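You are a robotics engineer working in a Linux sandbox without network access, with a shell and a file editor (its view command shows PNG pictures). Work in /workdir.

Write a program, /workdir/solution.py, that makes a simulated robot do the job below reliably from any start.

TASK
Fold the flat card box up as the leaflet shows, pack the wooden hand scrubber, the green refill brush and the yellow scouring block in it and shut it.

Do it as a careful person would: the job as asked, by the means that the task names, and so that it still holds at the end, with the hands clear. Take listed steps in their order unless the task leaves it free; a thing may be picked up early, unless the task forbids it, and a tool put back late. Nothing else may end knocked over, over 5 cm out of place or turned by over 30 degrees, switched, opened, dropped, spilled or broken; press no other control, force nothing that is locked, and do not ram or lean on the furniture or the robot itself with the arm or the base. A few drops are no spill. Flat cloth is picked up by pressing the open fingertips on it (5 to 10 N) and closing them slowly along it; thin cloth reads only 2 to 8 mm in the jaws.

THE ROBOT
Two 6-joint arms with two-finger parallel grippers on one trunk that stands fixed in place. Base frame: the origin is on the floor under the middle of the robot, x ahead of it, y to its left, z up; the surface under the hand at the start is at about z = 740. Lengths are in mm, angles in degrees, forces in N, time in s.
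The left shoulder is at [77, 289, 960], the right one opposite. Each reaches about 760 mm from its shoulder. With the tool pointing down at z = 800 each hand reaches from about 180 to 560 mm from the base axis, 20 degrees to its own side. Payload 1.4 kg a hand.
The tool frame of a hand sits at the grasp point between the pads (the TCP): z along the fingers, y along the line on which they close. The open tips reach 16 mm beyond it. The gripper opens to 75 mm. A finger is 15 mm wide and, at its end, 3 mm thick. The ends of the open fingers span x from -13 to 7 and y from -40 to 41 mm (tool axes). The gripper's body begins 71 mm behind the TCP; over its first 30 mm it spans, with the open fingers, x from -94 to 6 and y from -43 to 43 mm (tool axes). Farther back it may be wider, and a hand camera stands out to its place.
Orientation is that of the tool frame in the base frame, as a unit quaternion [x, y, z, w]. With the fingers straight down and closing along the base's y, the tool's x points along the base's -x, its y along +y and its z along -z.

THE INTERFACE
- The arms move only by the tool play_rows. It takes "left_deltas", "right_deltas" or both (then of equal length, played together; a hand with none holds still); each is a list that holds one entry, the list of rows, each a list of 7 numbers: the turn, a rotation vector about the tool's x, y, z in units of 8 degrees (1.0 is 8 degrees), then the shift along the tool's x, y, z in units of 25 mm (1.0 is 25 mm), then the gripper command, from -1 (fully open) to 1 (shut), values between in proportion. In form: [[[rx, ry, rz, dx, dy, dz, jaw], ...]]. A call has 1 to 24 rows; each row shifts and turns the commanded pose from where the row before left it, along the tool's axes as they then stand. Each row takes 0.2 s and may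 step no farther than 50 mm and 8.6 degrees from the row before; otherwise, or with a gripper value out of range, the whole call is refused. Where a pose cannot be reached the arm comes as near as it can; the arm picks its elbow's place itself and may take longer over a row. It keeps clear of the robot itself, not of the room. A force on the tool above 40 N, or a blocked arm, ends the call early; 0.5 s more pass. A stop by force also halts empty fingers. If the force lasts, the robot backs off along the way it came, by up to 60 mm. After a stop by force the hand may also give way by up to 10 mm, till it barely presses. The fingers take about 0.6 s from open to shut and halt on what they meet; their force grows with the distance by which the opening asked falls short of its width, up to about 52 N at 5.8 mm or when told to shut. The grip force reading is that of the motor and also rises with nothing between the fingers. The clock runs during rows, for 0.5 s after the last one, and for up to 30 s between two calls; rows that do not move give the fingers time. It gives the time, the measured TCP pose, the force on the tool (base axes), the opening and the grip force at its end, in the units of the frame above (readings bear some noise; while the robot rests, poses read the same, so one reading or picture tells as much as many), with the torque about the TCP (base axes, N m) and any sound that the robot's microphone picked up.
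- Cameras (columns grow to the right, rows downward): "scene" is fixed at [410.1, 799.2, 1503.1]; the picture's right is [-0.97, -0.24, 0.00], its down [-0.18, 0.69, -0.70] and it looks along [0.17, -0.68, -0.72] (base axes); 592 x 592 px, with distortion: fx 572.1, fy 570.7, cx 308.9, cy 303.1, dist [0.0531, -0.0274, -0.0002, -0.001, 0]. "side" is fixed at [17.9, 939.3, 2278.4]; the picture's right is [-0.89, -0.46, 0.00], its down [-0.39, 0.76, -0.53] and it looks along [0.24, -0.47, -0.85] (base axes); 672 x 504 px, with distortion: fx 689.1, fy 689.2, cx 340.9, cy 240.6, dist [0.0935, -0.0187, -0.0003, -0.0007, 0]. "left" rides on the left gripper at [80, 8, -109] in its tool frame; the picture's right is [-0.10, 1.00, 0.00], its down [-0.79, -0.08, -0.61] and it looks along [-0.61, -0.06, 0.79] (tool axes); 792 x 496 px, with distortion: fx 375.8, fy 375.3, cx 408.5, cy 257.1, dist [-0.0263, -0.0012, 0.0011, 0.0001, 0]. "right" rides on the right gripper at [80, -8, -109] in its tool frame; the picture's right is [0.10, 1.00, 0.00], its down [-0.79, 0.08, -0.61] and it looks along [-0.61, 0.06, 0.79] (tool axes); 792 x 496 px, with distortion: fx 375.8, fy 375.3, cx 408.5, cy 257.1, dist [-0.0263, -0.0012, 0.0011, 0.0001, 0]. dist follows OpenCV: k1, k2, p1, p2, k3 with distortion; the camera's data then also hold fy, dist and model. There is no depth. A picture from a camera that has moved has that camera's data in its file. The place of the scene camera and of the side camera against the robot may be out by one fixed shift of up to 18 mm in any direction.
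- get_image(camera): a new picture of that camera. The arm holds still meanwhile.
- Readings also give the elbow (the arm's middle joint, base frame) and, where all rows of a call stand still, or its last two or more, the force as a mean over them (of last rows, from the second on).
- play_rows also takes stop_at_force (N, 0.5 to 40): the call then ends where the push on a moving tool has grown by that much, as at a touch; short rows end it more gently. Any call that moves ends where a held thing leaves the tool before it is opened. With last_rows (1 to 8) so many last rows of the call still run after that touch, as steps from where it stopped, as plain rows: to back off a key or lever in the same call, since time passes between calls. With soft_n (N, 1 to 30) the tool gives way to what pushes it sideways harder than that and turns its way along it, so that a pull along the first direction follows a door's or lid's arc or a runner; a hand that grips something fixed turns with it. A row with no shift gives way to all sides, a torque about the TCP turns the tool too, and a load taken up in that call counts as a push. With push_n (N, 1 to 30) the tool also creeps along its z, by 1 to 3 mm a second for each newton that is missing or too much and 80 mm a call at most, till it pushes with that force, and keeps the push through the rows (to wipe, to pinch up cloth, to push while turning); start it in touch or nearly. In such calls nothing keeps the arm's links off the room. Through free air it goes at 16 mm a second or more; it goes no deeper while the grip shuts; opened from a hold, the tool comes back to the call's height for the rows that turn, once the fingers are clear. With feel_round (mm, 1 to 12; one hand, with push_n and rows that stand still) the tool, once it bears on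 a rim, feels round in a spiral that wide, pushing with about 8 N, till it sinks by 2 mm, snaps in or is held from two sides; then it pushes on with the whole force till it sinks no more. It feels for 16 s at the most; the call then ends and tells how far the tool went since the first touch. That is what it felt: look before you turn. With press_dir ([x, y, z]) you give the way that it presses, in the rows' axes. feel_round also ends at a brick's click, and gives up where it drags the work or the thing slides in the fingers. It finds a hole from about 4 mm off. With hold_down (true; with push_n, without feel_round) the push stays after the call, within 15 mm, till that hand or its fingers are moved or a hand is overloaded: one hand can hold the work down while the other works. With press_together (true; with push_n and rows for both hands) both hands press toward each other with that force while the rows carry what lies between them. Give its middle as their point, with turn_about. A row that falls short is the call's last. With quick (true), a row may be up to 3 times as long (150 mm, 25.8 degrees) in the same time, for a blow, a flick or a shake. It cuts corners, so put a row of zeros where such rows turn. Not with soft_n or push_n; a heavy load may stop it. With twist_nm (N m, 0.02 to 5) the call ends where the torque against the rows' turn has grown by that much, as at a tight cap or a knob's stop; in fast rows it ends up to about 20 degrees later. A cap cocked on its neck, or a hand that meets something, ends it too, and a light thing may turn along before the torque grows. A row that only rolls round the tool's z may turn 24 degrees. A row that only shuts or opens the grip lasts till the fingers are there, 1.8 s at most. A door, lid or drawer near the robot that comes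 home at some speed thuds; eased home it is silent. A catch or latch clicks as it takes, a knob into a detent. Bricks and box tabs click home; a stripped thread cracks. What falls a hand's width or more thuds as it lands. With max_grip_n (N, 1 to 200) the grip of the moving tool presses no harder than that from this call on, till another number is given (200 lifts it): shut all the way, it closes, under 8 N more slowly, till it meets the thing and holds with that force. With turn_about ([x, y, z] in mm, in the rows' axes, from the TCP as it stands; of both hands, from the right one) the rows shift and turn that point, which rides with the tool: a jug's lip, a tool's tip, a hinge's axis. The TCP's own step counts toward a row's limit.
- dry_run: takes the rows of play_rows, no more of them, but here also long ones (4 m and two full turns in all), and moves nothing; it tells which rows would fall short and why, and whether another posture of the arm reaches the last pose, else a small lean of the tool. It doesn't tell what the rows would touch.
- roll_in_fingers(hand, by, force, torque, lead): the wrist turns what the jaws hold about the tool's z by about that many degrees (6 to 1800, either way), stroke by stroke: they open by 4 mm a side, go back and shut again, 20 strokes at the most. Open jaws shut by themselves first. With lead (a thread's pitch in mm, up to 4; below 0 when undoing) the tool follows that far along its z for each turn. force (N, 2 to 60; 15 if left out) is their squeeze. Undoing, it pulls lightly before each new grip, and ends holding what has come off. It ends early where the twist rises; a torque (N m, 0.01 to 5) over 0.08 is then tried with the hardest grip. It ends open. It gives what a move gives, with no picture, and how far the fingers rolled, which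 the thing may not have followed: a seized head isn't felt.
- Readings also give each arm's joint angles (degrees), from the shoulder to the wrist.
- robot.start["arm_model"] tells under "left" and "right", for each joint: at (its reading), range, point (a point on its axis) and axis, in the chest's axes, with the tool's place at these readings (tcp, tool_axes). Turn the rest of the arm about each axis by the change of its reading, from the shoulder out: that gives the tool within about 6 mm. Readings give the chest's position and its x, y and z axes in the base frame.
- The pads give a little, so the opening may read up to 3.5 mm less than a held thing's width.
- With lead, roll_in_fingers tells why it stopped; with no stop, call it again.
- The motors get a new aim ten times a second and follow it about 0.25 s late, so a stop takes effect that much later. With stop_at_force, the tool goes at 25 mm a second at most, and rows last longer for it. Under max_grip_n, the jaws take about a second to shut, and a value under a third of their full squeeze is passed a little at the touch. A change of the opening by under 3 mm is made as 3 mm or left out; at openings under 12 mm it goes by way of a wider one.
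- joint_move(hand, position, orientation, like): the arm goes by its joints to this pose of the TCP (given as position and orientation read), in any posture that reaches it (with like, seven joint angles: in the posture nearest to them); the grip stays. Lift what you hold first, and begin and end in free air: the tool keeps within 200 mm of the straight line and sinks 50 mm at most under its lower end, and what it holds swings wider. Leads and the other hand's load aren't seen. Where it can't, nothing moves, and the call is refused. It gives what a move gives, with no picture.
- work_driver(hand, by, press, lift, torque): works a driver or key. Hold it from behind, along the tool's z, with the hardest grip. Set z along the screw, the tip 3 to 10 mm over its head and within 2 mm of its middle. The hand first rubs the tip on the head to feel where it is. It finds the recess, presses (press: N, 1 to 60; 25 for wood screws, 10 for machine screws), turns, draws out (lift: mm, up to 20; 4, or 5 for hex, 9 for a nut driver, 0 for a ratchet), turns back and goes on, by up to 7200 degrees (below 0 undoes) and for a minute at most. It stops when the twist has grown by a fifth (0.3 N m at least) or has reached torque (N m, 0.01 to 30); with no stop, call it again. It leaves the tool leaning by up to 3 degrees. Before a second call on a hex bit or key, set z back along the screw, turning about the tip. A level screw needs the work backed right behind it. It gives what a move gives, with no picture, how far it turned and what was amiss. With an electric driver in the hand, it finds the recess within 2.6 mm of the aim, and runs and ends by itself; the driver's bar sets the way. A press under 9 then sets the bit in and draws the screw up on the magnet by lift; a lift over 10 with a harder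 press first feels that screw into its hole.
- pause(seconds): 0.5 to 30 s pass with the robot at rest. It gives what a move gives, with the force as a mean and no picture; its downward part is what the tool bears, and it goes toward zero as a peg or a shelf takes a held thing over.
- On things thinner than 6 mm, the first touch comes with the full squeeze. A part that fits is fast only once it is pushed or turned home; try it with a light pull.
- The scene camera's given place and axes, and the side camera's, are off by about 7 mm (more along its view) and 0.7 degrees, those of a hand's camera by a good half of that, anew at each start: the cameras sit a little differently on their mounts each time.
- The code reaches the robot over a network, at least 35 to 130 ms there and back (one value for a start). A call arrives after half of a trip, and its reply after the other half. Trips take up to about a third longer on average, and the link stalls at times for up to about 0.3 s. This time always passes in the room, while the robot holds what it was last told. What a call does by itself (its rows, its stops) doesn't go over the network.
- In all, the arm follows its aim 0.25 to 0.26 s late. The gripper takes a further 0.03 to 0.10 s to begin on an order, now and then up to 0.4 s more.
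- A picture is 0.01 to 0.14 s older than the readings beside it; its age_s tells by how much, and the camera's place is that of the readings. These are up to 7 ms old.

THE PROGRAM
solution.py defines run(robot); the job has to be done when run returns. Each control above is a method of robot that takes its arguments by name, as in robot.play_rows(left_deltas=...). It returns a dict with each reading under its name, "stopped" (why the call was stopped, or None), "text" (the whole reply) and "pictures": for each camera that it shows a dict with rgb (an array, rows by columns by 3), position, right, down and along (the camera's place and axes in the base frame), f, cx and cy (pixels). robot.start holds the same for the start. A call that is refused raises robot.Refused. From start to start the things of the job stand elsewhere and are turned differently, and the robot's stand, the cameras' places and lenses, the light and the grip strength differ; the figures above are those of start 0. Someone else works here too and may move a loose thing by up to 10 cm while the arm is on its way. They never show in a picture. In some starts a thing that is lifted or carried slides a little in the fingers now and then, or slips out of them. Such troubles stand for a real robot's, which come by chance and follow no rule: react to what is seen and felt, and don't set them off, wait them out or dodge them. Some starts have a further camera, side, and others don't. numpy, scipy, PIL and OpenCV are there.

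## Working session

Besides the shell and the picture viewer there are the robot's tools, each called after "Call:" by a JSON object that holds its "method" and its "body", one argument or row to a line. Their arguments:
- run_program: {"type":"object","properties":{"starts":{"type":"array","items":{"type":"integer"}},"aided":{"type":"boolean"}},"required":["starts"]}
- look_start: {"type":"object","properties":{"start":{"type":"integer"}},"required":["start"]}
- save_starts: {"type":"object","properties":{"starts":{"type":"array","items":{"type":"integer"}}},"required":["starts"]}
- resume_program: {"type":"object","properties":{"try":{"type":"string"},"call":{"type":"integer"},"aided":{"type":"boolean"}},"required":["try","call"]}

Start 0 reads:
t: 0.0
left_position: [321.3, 96.9, 953.0]
left_orientation: [0.003, 1.0, 0.002, 0.004]
left_wrist_force: [-0.5, 0.4, -0.9]
left_wrist_torque: [0.02, 0.0, -0.01]
left_finger_gap: 74.9
left_gripper_force: 0.0
left_joint angles: [33.9, 20.8, 0.0, 86.0, 72.9, 90.5, 33.5]
left_elbow: [154.1, 237.0, 1206.9]
right_position: [355.7, -167.7, 952.8]
right_orientation: [-0.003, 1.0, 0.006, 0.0]
right_wrist_force: [0.4, -0.1, 0.1]
right_wrist_torque: [-0.01, 0.0, 0.0]
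right_finger_gap: 74.9
right_gripper_force: 0.0
right_joint angles: [21.0, 20.4, 0.0, 86.7, 72.8, 89.4, 20.6]
right_elbow: [164.0, -260.2, 1207.0]
chest position: [-0.1, -0.1, 960.0]
chest axes: [[1.0, 0.0, 0.0], [0.0, 1.0, 0.0], [0.0, 0.0, 1.0]]
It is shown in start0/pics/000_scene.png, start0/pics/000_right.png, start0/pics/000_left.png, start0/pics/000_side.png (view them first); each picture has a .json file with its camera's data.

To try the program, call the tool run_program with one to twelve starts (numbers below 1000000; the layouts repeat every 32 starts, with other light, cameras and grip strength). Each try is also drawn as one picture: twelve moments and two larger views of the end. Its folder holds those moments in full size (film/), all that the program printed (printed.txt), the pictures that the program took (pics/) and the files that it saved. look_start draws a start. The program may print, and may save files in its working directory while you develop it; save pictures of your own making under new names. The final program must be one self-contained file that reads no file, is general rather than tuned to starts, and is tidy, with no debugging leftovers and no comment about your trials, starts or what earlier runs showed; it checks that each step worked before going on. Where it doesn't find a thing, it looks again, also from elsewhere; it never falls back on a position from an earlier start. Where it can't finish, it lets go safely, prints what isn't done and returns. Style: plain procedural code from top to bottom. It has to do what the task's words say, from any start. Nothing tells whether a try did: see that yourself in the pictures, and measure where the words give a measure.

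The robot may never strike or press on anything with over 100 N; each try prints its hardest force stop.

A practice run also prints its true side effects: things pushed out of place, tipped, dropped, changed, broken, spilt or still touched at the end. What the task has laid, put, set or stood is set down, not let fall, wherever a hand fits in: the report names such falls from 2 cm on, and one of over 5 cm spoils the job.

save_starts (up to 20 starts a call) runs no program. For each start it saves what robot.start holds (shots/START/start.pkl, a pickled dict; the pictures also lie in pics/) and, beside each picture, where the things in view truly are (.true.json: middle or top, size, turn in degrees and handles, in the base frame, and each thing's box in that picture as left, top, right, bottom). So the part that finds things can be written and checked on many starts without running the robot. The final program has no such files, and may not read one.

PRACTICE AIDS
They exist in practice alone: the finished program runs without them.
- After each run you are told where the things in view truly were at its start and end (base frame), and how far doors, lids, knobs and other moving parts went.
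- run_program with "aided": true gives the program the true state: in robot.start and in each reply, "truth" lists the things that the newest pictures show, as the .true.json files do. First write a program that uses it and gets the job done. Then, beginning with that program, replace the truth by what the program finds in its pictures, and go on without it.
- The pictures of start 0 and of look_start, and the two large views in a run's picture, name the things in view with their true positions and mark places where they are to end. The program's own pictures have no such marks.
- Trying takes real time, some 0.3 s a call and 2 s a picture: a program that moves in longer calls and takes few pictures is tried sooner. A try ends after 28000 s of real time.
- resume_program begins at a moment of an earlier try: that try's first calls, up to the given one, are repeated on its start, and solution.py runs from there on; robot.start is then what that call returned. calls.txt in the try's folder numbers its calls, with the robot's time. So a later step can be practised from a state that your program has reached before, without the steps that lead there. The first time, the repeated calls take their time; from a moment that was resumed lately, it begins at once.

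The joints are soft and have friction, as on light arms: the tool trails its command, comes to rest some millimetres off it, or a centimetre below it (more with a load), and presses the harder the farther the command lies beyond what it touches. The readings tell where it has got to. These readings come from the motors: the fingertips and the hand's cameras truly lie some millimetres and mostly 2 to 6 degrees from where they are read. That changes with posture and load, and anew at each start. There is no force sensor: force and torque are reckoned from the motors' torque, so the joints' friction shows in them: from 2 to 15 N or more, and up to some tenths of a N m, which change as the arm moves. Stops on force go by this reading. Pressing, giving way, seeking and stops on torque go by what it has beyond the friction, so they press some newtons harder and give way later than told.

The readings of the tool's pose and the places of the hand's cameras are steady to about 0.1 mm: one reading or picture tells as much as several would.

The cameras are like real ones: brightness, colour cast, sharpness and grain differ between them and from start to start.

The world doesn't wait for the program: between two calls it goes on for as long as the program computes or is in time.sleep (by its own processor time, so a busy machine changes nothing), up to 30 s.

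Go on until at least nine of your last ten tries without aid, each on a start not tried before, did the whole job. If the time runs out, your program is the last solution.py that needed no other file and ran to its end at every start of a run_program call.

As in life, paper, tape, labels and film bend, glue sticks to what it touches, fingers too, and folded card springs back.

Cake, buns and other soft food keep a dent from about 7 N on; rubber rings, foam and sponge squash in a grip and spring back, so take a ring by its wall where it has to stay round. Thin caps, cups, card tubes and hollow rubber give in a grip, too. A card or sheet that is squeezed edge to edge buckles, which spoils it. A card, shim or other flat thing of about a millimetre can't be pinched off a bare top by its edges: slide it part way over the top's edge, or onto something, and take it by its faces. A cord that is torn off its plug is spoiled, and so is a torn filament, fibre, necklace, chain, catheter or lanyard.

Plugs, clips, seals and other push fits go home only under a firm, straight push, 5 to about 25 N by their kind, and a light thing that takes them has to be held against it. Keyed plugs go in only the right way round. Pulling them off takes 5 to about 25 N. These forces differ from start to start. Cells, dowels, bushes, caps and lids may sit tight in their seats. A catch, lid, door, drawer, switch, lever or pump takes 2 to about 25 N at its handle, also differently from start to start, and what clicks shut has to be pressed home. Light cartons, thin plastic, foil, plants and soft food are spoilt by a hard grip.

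```bash
cd /workdir; ls -laR . | head -50; for f in start0/pics/*.json; do echo $f; cat $f; echo; done; nproc; free -g; python3 -V
```

```text
.:
total 16
drwxr-xr-x  4 agent agent 4096 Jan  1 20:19 .
drwxr-xr-x 22 root  root  4096 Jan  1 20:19 ..
drwxr-xr-x  2 agent agent 4096 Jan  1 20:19 pics
drwxr-xr-x  3 agent agent 4096 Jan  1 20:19 start0

./pics:
total 8
drwxr-xr-x 2 agent agent 4096 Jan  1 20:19 .
drwxr-xr-x 4 agent agent 4096 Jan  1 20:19 ..

./start0:
total 12
drwxr-xr-x 3 agent agent 4096 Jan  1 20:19 .
drwxr-xr-x 4 agent agent 4096 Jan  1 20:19 ..
drwxr-xr-x 2 agent agent 4096 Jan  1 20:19 pics

./start0/pics:
total 2028
drwxr-xr-x 2 agent agent   4096 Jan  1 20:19 .
drwxr-xr-x 3 agent agent   4096 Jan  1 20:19 ..
-rw-r--r-- 1 agent agent    275 Jan  1  1970 000_left.json
-rw-r--r-- 1 agent agent 489676 Jan  1  1970 000_left.png
-rw-r--r-- 1 agent agent    273 Jan  1  1970 000_right.json
-rw-r--r-- 1 agent agent 543100 Jan  1  1970 000_right.png
-rw-r--r-- 1 agent agent    275 Jan  1  1970 000_scene.json
-rw-r--r-- 1 agent agent 544028 Jan  1  1970 000_scene.png
-rw-r--r-- 1 agent agent    275 Jan  1  1970 000_side.json
-rw-r--r-- 1 agent agent 467640 Jan  1  1970 000_side.png
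start0/pics/000_left.json
{"position": [240.3, 106.1, 1060.8], "right": [0.1028, 0.9947, 0.006], "down": [0.7816, -0.0844, 0.6181], "along": [0.6154, -0.0588, -0.7861], "f": 375.8, "cx": 408.5, "cy": 257.1, "fy": 375.3, "dist": [-0.0263, -0.0012, 0.0011, 0.0001, 0], "model": "radial", "age_s": 0.033}
start0/pics/000_right.json
{"position": [274.7, -176.7, 1061.6], "right": [-0.1046, 0.9944, 0.0128], "down": [0.7875, 0.0749, 0.6118], "along": [0.6075, 0.074, -0.791], "f": 375.8, "cx": 408.5, "cy": 257.1, "fy": 375.3, "dist": [-0.0263, -0.0012, 0.0011, 0.0001, 0], "model": "radial", "age_s": 0.03}
start0/pics/000_scene.json
{"position": [410.1, 799.2, 1503.1], "right": [-0.9696, -0.2447, 0.0], "down": [-0.1752, 0.6941, -0.6982], "along": [0.1708, -0.677, -0.7159], "f": 572.1, "cx": 308.9, "cy": 303.1, "fy": 570.7, "dist": [0.0531, -0.0274, -0.0002, -0.001, 0], "model": "radial", "age_s": 0.055}
start0/pics/000_side.json
{"position": [17.9, 939.3, 2278.4], "right": [-0.8897, -0.4566, 0.0], "down": [-0.3878, 0.7557, -0.5278], "along": [0.241, -0.4696, -0.8494], "f": 689.1, "cx": 340.9, "cy": 240.6, "fy": 689.2, "dist": [0.0935, -0.0187, -0.0003, -0.0007, 0], "model": "radial", "age_s": 0.038}
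2
               total        used        free      shared  buff/cache   available
Mem:               3           0           3           0           0           3
Swap:              0           0           0
Python 3.13.15
```

View /workdir/start0/pics/000_scene.png

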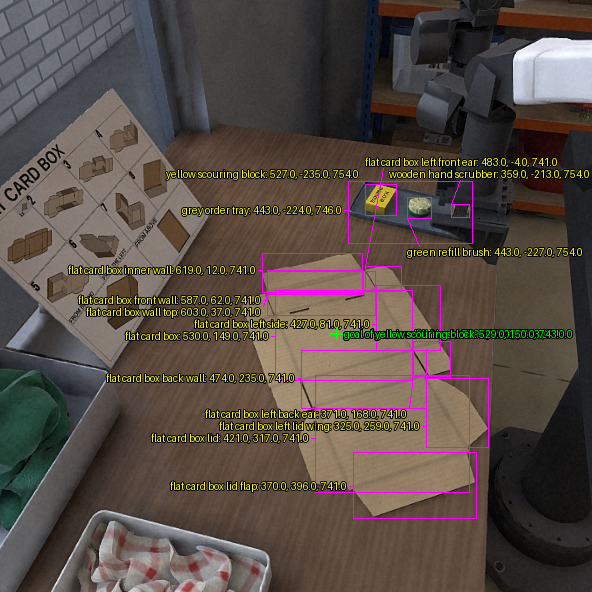

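View /workdir/start0/pics/000_right.png

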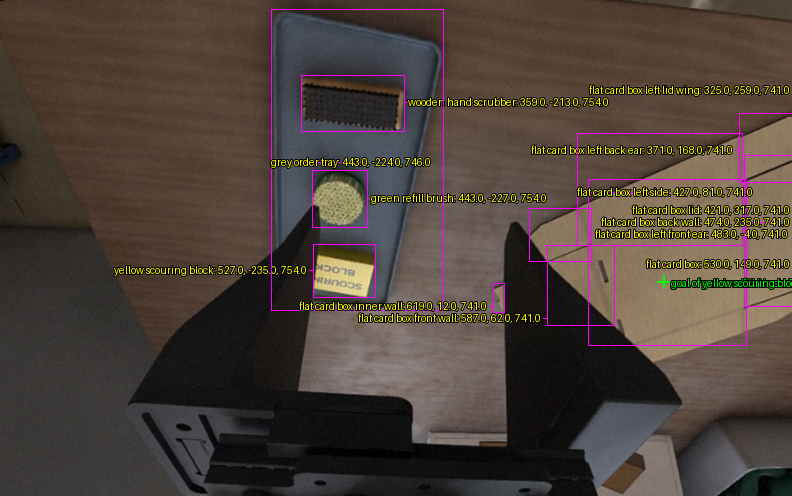

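View /workdir/start0/pics/000_left.png

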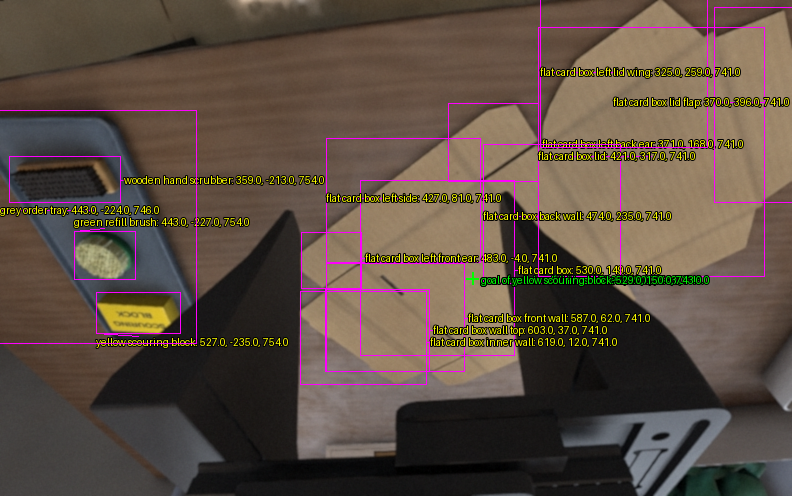

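View /workdir/start0/pics/000_side.png

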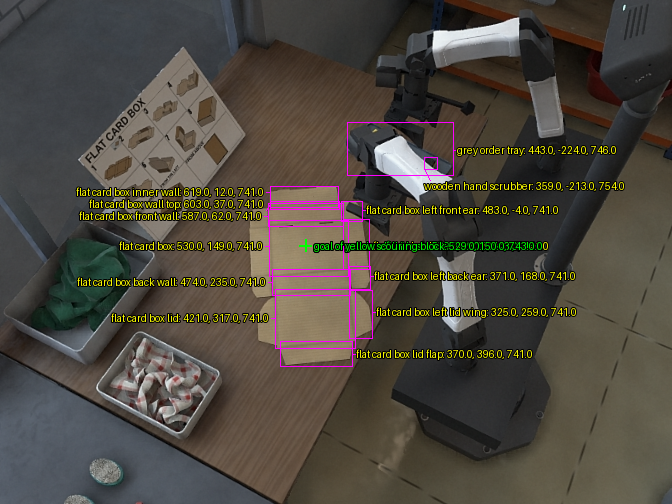

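Call:
{"method": "save_starts", "body": {
  "starts": [0,1,2,3,4,5,6,7,8,9,10,11,12,13,14,15]
}}

```text
shots/0: start.pkl, pics/000_scene.true.json, pics/000_right.true.json, pics/000_left.true.json, pics/000_side.true.json
shots/1: start.pkl, pics/000_scene.true.json, pics/000_right.true.json, pics/000_left.true.json, pics/000_side.true.json
shots/2: start.pkl, pics/000_scene.true.json, pics/000_right.true.json, pics/000_left.true.json, pics/000_side.true.json
shots/3: start.pkl, pics/000_scene.true.json, pics/000_right.true.json, pics/000_left.true.json, pics/000_side.true.json
shots/4: start.pkl, pics/000_scene.true.json, pics/000_right.true.json, pics/000_left.true.json, pics/000_side.true.json
shots/5: start.pkl, pics/000_scene.true.json, pics/000_right.true.json, pics/000_left.true.json, pics/000_side.true.json
shots/6: start.pkl, pics/000_scene.true.json, pics/000_right.true.json, pics/000_left.true.json, pics/000_side.true.json
shots/7: start.pkl, pics/000_scene.true.json, pics/000_right.true.json, pics/000_left.true.json, pics/000_side.true.json
shots/8: start.pkl, pics/000_scene.true.json, pics/000_right.true.json, pics/000_left.true.json, pics/000_side.true.json
shots/9: start.pkl, pics/000_scene.true.json, pics/000_right.true.json, pics/000_left.true.json, pics/000_side.true.json
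shots/10: start.pkl, pics/000_scene.true.json, pics/000_right.true.json, pics/000_left.true.json, pics/000_side.true.json
shots/11: start.pkl, pics/000_scene.true.json, pics/000_right.true.json, pics/000_left.true.json, pics/000_side.true.json
shots/12: start.pkl, pics/000_scene.true.json, pics/000_right.true.json, pics/000_left.true.json, pics/000_side.true.json
shots/13: start.pkl, pics/000_scene.true.json, pics/000_right.true.json, pics/000_left.true.json, pics/000_side.true.json
shots/14: start.pkl, pics/000_scene.true.json, pics/000_right.true.json, pics/000_left.true.json, pics/000_side.true.json
shots/15: start.pkl, pics/000_scene.true.json, pics/000_right.true.json, pics/000_left.true.json, pics/000_side.true.json
```

Call:
{"method": "save_starts", "body": {
  "starts": [16,17,18,19,20,21,22,23,24,25,26,27,28,29,30,31]
}}

```text
shots/16: start.pkl, pics/000_scene.true.json, pics/000_right.true.json, pics/000_left.true.json, pics/000_side.true.json
shots/17: start.pkl, pics/000_scene.true.json, pics/000_right.true.json, pics/000_left.true.json, pics/000_side.true.json
shots/18: start.pkl, pics/000_scene.true.json, pics/000_right.true.json, pics/000_left.true.json, pics/000_side.true.json
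shots/19: start.pkl, pics/000_scene.true.json, pics/000_right.true.json, pics/000_left.true.json, pics/000_side.true.json
shots/20: start.pkl, pics/000_scene.true.json, pics/000_right.true.json, pics/000_left.true.json, pics/000_side.true.json
shots/21: start.pkl, pics/000_scene.true.json, pics/000_right.true.json, pics/000_left.true.json, pics/000_side.true.json
shots/22: start.pkl, pics/000_scene.true.json, pics/000_right.true.json, pics/000_left.true.json, pics/000_side.true.json
shots/23: start.pkl, pics/000_scene.true.json, pics/000_right.true.json, pics/000_left.true.json, pics/000_side.true.json
shots/24: start.pkl, pics/000_scene.true.json, pics/000_right.true.json, pics/000_left.true.json, pics/000_side.true.json
shots/25: start.pkl, pics/000_scene.true.json, pics/000_right.true.json, pics/000_left.true.json, pics/000_side.true.json
shots/26: start.pkl, pics/000_scene.true.json, pics/000_right.true.json, pics/000_left.true.json, pics/000_side.true.json
shots/27: start.pkl, pics/000_scene.true.json, pics/000_right.true.json, pics/000_left.true.json, pics/000_side.true.json
shots/28: start.pkl, pics/000_scene.true.json, pics/000_right.true.json, pics/000_left.true.json, pics/000_side.true.json
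shots/29: start.pkl, pics/000_scene.true.json, pics/000_right.true.json, pics/000_left.true.json, pics/000_side.true.json
shots/30: start.pkl, pics/000_scene.true.json, pics/000_right.true.json, pics/000_left.true.json, pics/000_side.true.json
shots/31: start.pkl, pics/000_scene.true.json, pics/000_right.true.json, pics/000_left.true.json, pics/000_side.true.json
```

```bash
cd /workdir; ls -R shots/0; cat shots/0/pics/000_scene.true.json; echo; cat shots/0/pics/000_side.true.json; echo; python3 -c "
import pickle
d=pickle.load(open('shots/0/start.pkl','rb'))
for k,v in d.items():
    if k=='pictures':
        for c,p in v.items(): print(c,{a:(b if a!='rgb' else b.shape) for a,b in p.items()})
    else: print(k,repr(v))
"
```

```text
shots/0:
pics
start.pkl

shots/0/pics:
000_left.json
000_left.png
000_left.true.json
000_right.json
000_right.png
000_right.true.json
000_scene.json
000_scene.png
000_scene.true.json
000_side.json
000_side.png
000_side.true.json
{"time_s": 0.0, "things": [{"name": "flat card box", "centre": [530.0, 149.0, 741.0], "size": [193.0, 153.0, 3.0], "yaw": 33.0, "tilt": 0, "foot_top_z": [740.0, 743.0], "box": [275, 290, 412, 380]}, {"name": "wooden hand scrubber", "centre": [359.0, -213.0, 754.0], "size": [80.0, 32.0, 20.0], "yaw": -93.0, "tilt": 0, "foot_top_z": [744.0, 764.0], "box": [451, 204, 469, 217]}, {"name": "flat card box inside", "top": [529.0, 150.0, 743.0], "size": [166.0, 116.0], "yaw": 33.0}, {"name": "green refill brush", "centre": [443.0, -227.0, 754.0], "size": [49.0, 49.0, 20.0], "yaw": 83.0, "tilt": 0, "foot_top_z": [744.0, 764.0], "box": [407, 197, 431, 218]}, {"name": "yellow scouring block", "centre": [527.0, -235.0, 754.0], "size": [75.0, 45.0, 20.0], "yaw": -100.0, "tilt": 0, "foot_top_z": [744.0, 764.0], "box": [365, 184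, 396, 215]}, {"name": "flat card box left back ear", "centre": [371.0, 168.0, 741.0], "handles": [[368.0, 192.0, 741.0]], "moves": "turns", "axis": [0.84, 0.55, 0.0], "pivot": [387.0, 143.0, 741.0], "now": 0.0, "shut_open": [90.0, 0.0], "box": [413, 341, 450, 376]}, {"name": "grey order tray", "centre": [443.0, -224.0, 746.0], "size": [125.0, 280.0, 12.0], "yaw": -97.0, "tilt": 0, "foot_top_z": [740.0, 752.0], "box": [348, 181, 472, 243]}, {"name": "flat card box left side", "centre": [427.0, 81.0, 741.0], "moves": "turns", "axis": [-0.55, 0.84, 0.0], "pivot": [449.0, 96.0, 741.0], "now": 0.0, "shut_open": [90.0, 0.0], "box": [376, 285, 440, 350]}, {"name": "flat card box left lid wing", "centre": [325.0, 259.0, 741.0], "handles": [[304.0, 260.0, 741.0]], "moves": "turns", "axis": [-0.55, 0.84, 0.0], "pivot": [343.0, 267.0, 741.0], "now": 0.0, "shut_open": [90.0, 0.0], "box": [426, 378, 488, 447]}, {"name": "flat card box left front ear", "centre": [483.0, -4.0, 741.0], "handles": [[504.0, -18.0, 741.0]], "moves": "turns", "axis": [-0.84, -0.55, 0.0], "pivot": [466.0, 20.0, 741.0], "now": -0.0, "shut_open": [90.0, 0.0], "box": [365, 266, 401, 291]}, {"name": "flat card box back wall", "centre": [474.0, 235.0, 741.0], "moves": "turns", "axis": [0.84, 0.55, 0.0], "pivot": [489.0, 213.0, 741.0], "now": -0.0, "shut_open": [90.0, 0.0], "box": [301, 350, 426, 408]}, {"name": "flat card box lid", "centre": [421.0, 317.0, 741.0], "moves": "turns", "axis": [0.84, 0.55, 0.0], "pivot": [460.0, 257.0, 741.0], "now": 0.0, "shut_open": [90.0, 0.0], "box": [315, 375, 469, 492]}, {"name": "flat card box front wall", "centre": [587.0, 62.0, 741.0], "moves": "turns", "axis": [-0.84, -0.55, 0.0], "pivot": [572.0, 84.0, 741.0], "now": -0.0, "shut_open": [90.0, 0.0], "box": [267, 271, 375,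 315]}, {"name": "flat card box wall top", "centre": [603.0, 37.0, 741.0], "moves": "turns", "axis": [-0.84, -0.55, 0.0], "pivot": [601.0, 40.0, 741.0], "now": -0.0, "shut_open": [90.0, 0.0], "box": [267, 270, 363, 294]}, {"name": "flat card box lid flap", "centre": [370.0, 396.0, 741.0], "handles": [[362.0, 408.0, 741.0]], "moves": "turns", "axis": [0.84, 0.55, 0.0], "pivot": [382.0, 377.0, 741.0], "now": 0.0, "shut_open": [90.0, 0.0], "box": [353, 452, 476, 518]}, {"name": "flat card box inner wall", "centre": [619.0, 12.0, 741.0], "handles": [[629.0, -3.0, 741.0]], "moves": "turns", "axis": [-0.84, -0.55, 0.0], "pivot": [605.0, 34.0, 741.0], "now": 0.0, "shut_open": [90.0, 0.0], "box": [262, 253, 362, 292]}]}
{"time_s": 0.0, "things": [{"name": "flat card box", "centre": [530.0, 149.0, 741.0], "size": [193.0, 153.0, 3.0], "yaw": 33.0, "tilt": 0, "foot_top_z": [740.0, 743.0], "box": [269, 220, 348, 276]}, {"name": "wooden hand scrubber", "centre": [359.0, -213.0, 754.0], "size": [80.0, 32.0, 20.0], "yaw": -93.0, "tilt": 0, "foot_top_z": [744.0, 764.0], "box": [424, 157, 437, 169]}, {"name": "flat card box inside", "top": [529.0, 150.0, 743.0], "size": [166.0, 116.0], "yaw": 33.0}, {"name": "green refill brush", "centre": [443.0, -227.0, 754.0], "size": [49.0, 49.0, 20.0], "yaw": 83.0, "tilt": 0, "foot_top_z": [744.0, 764.0]}, {"name": "yellow scouring block", "centre": [527.0, -235.0, 754.0], "size": [75.0, 45.0, 20.0], "yaw": -100.0, "tilt": 0, "foot_top_z": [744.0, 764.0]}, {"name": "flat card box left back ear", "centre": [371.0, 168.0, 741.0], "handles": [[368.0, 192.0, 741.0]], "moves": "turns", "axis": [0.84, 0.55, 0.0], "pivot": [387.0, 143.0, 741.0], "now": 0.0, "shut_open": [90.0, 0.0], "box": [349, 266, 370, 289]}, {"name": "grey order tray", "centre": [443.0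, -224.0, 746.0], "size": [125.0, 280.0, 12.0], "yaw": -97.0, "tilt": 0, "foot_top_z": [740.0, 752.0], "box": [347, 122, 453, 175]}, {"name": "flat card box left side", "centre": [427.0, 81.0, 741.0], "moves": "turns", "axis": [-0.55, 0.84, 0.0], "pivot": [449.0, 96.0, 741.0], "now": 0.0, "shut_open": [90.0, 0.0], "box": [343, 219, 369, 269]}, {"name": "flat card box left lid wing", "centre": [325.0, 259.0, 741.0], "handles": [[304.0, 260.0, 741.0]], "moves": "turns", "axis": [-0.55, 0.84, 0.0], "pivot": [343.0, 267.0, 741.0], "now": 0.0, "shut_open": [90.0, 0.0], "box": [349, 290, 372, 338]}, {"name": "flat card box left front ear", "centre": [483.0, -4.0, 741.0], "handles": [[504.0, -18.0, 741.0]], "moves": "turns", "axis": [-0.84, -0.55, 0.0], "pivot": [466.0, 20.0, 741.0], "now": -0.0, "shut_open": [90.0, 0.0], "box": [341, 201, 362, 221]}, {"name": "flat card box back wall", "centre": [474.0, 235.0, 741.0], "moves": "turns", "axis": [0.84, 0.55, 0.0], "pivot": [489.0, 213.0, 741.0], "now": -0.0, "shut_open": [90.0, 0.0], "box": [272, 269, 350, 295]}, {"name": "flat card box lid", "centre": [421.0, 317.0, 741.0], "moves": "turns", "axis": [0.84, 0.55, 0.0], "pivot": [460.0, 257.0, 741.0], "now": 0.0, "shut_open": [90.0, 0.0], "box": [275, 289, 355, 348]}, {"name": "flat card box front wall", "centre": [587.0, 62.0, 741.0], "moves": "turns", "axis": [-0.84, -0.55, 0.0], "pivot": [572.0, 84.0, 741.0], "now": -0.0, "shut_open": [90.0, 0.0], "box": [268, 203, 343, 226]}, {"name": "flat card box wall top", "centre": [603.0, 37.0, 741.0], "moves": "turns", "axis": [-0.84, -0.55, 0.0], "pivot": [601.0, 40.0, 741.0], "now": -0.0, "shut_open": [90.0, 0.0], "box": [270, 201, 339, 209]}, {"name": "flat card box lid flap", "centre": [370.0, 396.0, 741.0], "handles": [[362.0, 408.0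, 741.0]], "moves": "turns", "axis": [0.84, 0.55, 0.0], "pivot": [382.0, 377.0, 741.0], "now": 0.0, "shut_open": [90.0, 0.0], "box": [280, 341, 352, 366]}, {"name": "flat card box inner wall", "centre": [619.0, 12.0, 741.0], "handles": [[629.0, -3.0, 741.0]], "moves": "turns", "axis": [-0.84, -0.55, 0.0], "pivot": [605.0, 34.0, 741.0], "now": 0.0, "shut_open": [90.0, 0.0], "box": [270, 186, 338, 207]}]}
stopped None
text 't: 0.0\nleft_position: [321.3, 96.9, 953.0]\nleft_orientation: [0.003, 1.0, 0.002, 0.004]\nleft_wrist_force: [-0.5, 0.4, -0.9]\nleft_wrist_torque: [0.02, 0.0, -0.01]\nleft_finger_gap: 74.9\nleft_gripper_force: 0.0\nleft_joint angles: [33.9, 20.8, 0.0, 86.0, 72.9, 90.5, 33.5]\nleft_elbow: [154.1, 237.0, 1206.9]\nright_position: [355.7, -167.7, 952.8]\nright_orientation: [-0.003, 1.0, 0.006, 0.0]\nright_wrist_force: [0.4, -0.1, 0.1]\nright_wrist_torque: [-0.01, 0.0, 0.0]\nright_finger_gap: 74.9\nright_gripper_force: 0.0\nright_joint angles: [21.0, 20.4, 0.0, 86.7, 72.8, 89.4, 20.6]\nright_elbow: [164.0, -260.2, 1207.0]\nchest position: [-0.1, -0.1, 960.0]\nchest axes: [[1.0, 0.0, 0.0], [0.0, 1.0, 0.0], [0.0, 0.0, 1.0]]'
t 0.0
left_position [321.3, 96.9, 953.0]
left_orientation [0.003, 1.0, 0.002, 0.004]
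left_wrist_force [-0.5, 0.4, -0.9]
left_wrist_torque [0.02, 0.0, -0.01]
left_finger_gap 74.9
left_gripper_force 0.0
left_joint angles [33.9, 20.8, 0.0, 86.0, 72.9, 90.5, 33.5]
left_elbow [154.1, 237.0, 1206.9]
right_position [355.7, -167.7, 952.8]
right_orientation [-0.003, 1.0, 0.006, 0.0]
right_wrist_force [0.4, -0.1, 0.1]
right_wrist_torque [-0.01, 0.0, 0.0]
right_finger_gap 74.9
right_gripper_force 0.0
right_joint angles [21.0, 20.4, 0.0, 86.7, 72.8, 89.4, 20.6]
right_elbow [164.0, -260.2, 1207.0]
chest position [-0.1, -0.1, 960.0]
chest axes [[1.0, 0.0, 0.0], [0.0, 1.0, 0.0], [0.0, 0.0, 1.0]]
scene {'position': array([ 410.1,  799.2, 1503.1]), 'right': array([-0.9696, -0.2447,  0.    ]), 'down': array([-0.1752,  0.6941, -0.6982]), 'along': array([ 0.1708, -0.677 , -0.7159]), 'f': 572.1, 'cx': 308.9, 'cy': 303.1, 'fy': 570.7, 'dist': array([ 0.0531, -0.0274, -0.0002, -0.001 ,  0.    ]), 'model': 'radial', 'age_s': 0.055, 'rgb': (592, 592, 3)}
right {'position': array([ 274.7, -176.7, 1061.6]), 'right': array([-0.1046,  0.9944,  0.0128]), 'down': array([0.7875, 0.0749, 0.6118]), 'along': array([ 0.6075,  0.074 , -0.791 ]), 'f': 375.8, 'cx': 408.5, 'cy': 257.1, 'fy': 375.3, 'dist': array([-0.0263, -0.0012,  0.0011,  0.0001,  0.    ]), 'model': 'radial', 'age_s': 0.03, 'rgb': (496, 792, 3)}
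left {'position': array([ 240.3,  106.1, 1060.8]), 'right': array([0.1028, 0.9947, 0.006 ]), 'down': array([ 0.7816, -0.0844,  0.6181]), 'along': array([ 0.6154, -0.0588, -0.7861]), 'f': 375.8, 'cx': 408.5, 'cy': 257.1, 'fy': 375.3, 'dist': array([-0.0263, -0.0012,  0.0011,  0.0001,  0.    ]), 'model': 'radial', 'age_s': 0.033, 'rgb': (496, 792, 3)}
side {'position': array([  17.9,  939.3, 2278.4]), 'right': array([-0.8897, -0.4566,  0.    ]), 'down': array([-0.3878,  0.7557, -0.5278]), 'along': array([ 0.241 , -0.4696, -0.8494]), 'f': 689.1, 'cx': 340.9, 'cy': 240.6, 'fy': 689.2, 'dist': array([ 0.0935, -0.0187, -0.0003, -0.0007,  0.    ]), 'model': 'radial', 'age_s': 0.038, 'rgb': (504, 672, 3)}
arm_model {'left': {'at': [33.87, 20.76, 0.0, 86.0, 72.95, 90.49, 33.53], 'range': [[-148.0, 173.0], [-88.0, 118.0], [0.0, 0.0], [2.0, 175.0], [-88.0, 88.0], [2.0, 178.0], [-118.0, 118.0]], 'point': [[60.0, 300.0, -40.9], [76.6, 288.8, 0.0], [76.6, 288.8, 0.0], [154.3, 236.7, 246.9], [363.5, 96.3, 233.7], [396.6, 74.1, 159.9], [364.1, 96.3, 124.4]], 'axis': [[0.0, 0.0, -1.0], [0.5572, 0.8303, 0.0], [0.0, 0.0, 0.0], [0.5572, 0.8303, 0.0], [0.5572, 0.8303, 0.0], [0.8303, -0.5572, 0.0052], [-0.009, -0.0042, 1.0]], 'slides': [False, False, False, False, False, False, False], 'tcp': [321.3, 97.1, -7.0], 'tool_axes': [[-0.9999, 0.0058, -0.009], [0.0058, 1.0, 0.0042], [0.009, 0.0042, -1.0]]}, 'right': {'at': [21.02, 20.38, 0.0, 86.66, 72.76, 89.36, 20.64], 'range': [[-148.0, 173.0], [-88.0, 118.0], [0.0, 0.0], [2.0, 175.0], [-88.0, 88.0], [2.0, 178.0], [-118.0, 118.0]], 'point': [[60.0, -300.0, -40.9], [78.7, -292.8, 0.0], [78.7, -292.8, 0.0], [164.5, -259.8, 247.5], [399.6, -169.5, 233.0], [436.7, -155.3, 159.2], [399.8, -169.0, 123.7]], 'axis': [[0.0, 0.0, 1.0], [-0.3587, 0.9335, 0.0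], [0.0, 0.0, 0.0], [-0.3587, 0.9335, 0.0], [-0.3587, 0.9335, 0.0], [-0.9335, -0.3587, -0.0035], [-0.0008, 0.0117, -0.9999]], 'slides': [False, False, False, False, False, False, False], 'tcp': [355.7, -167.8, -7.2], 'tool_axes': [[-1.0, -0.0067, 0.0007], [-0.0067, 0.9999, 0.0117], [-0.0008, 0.0117, -0.9999]]}}
```

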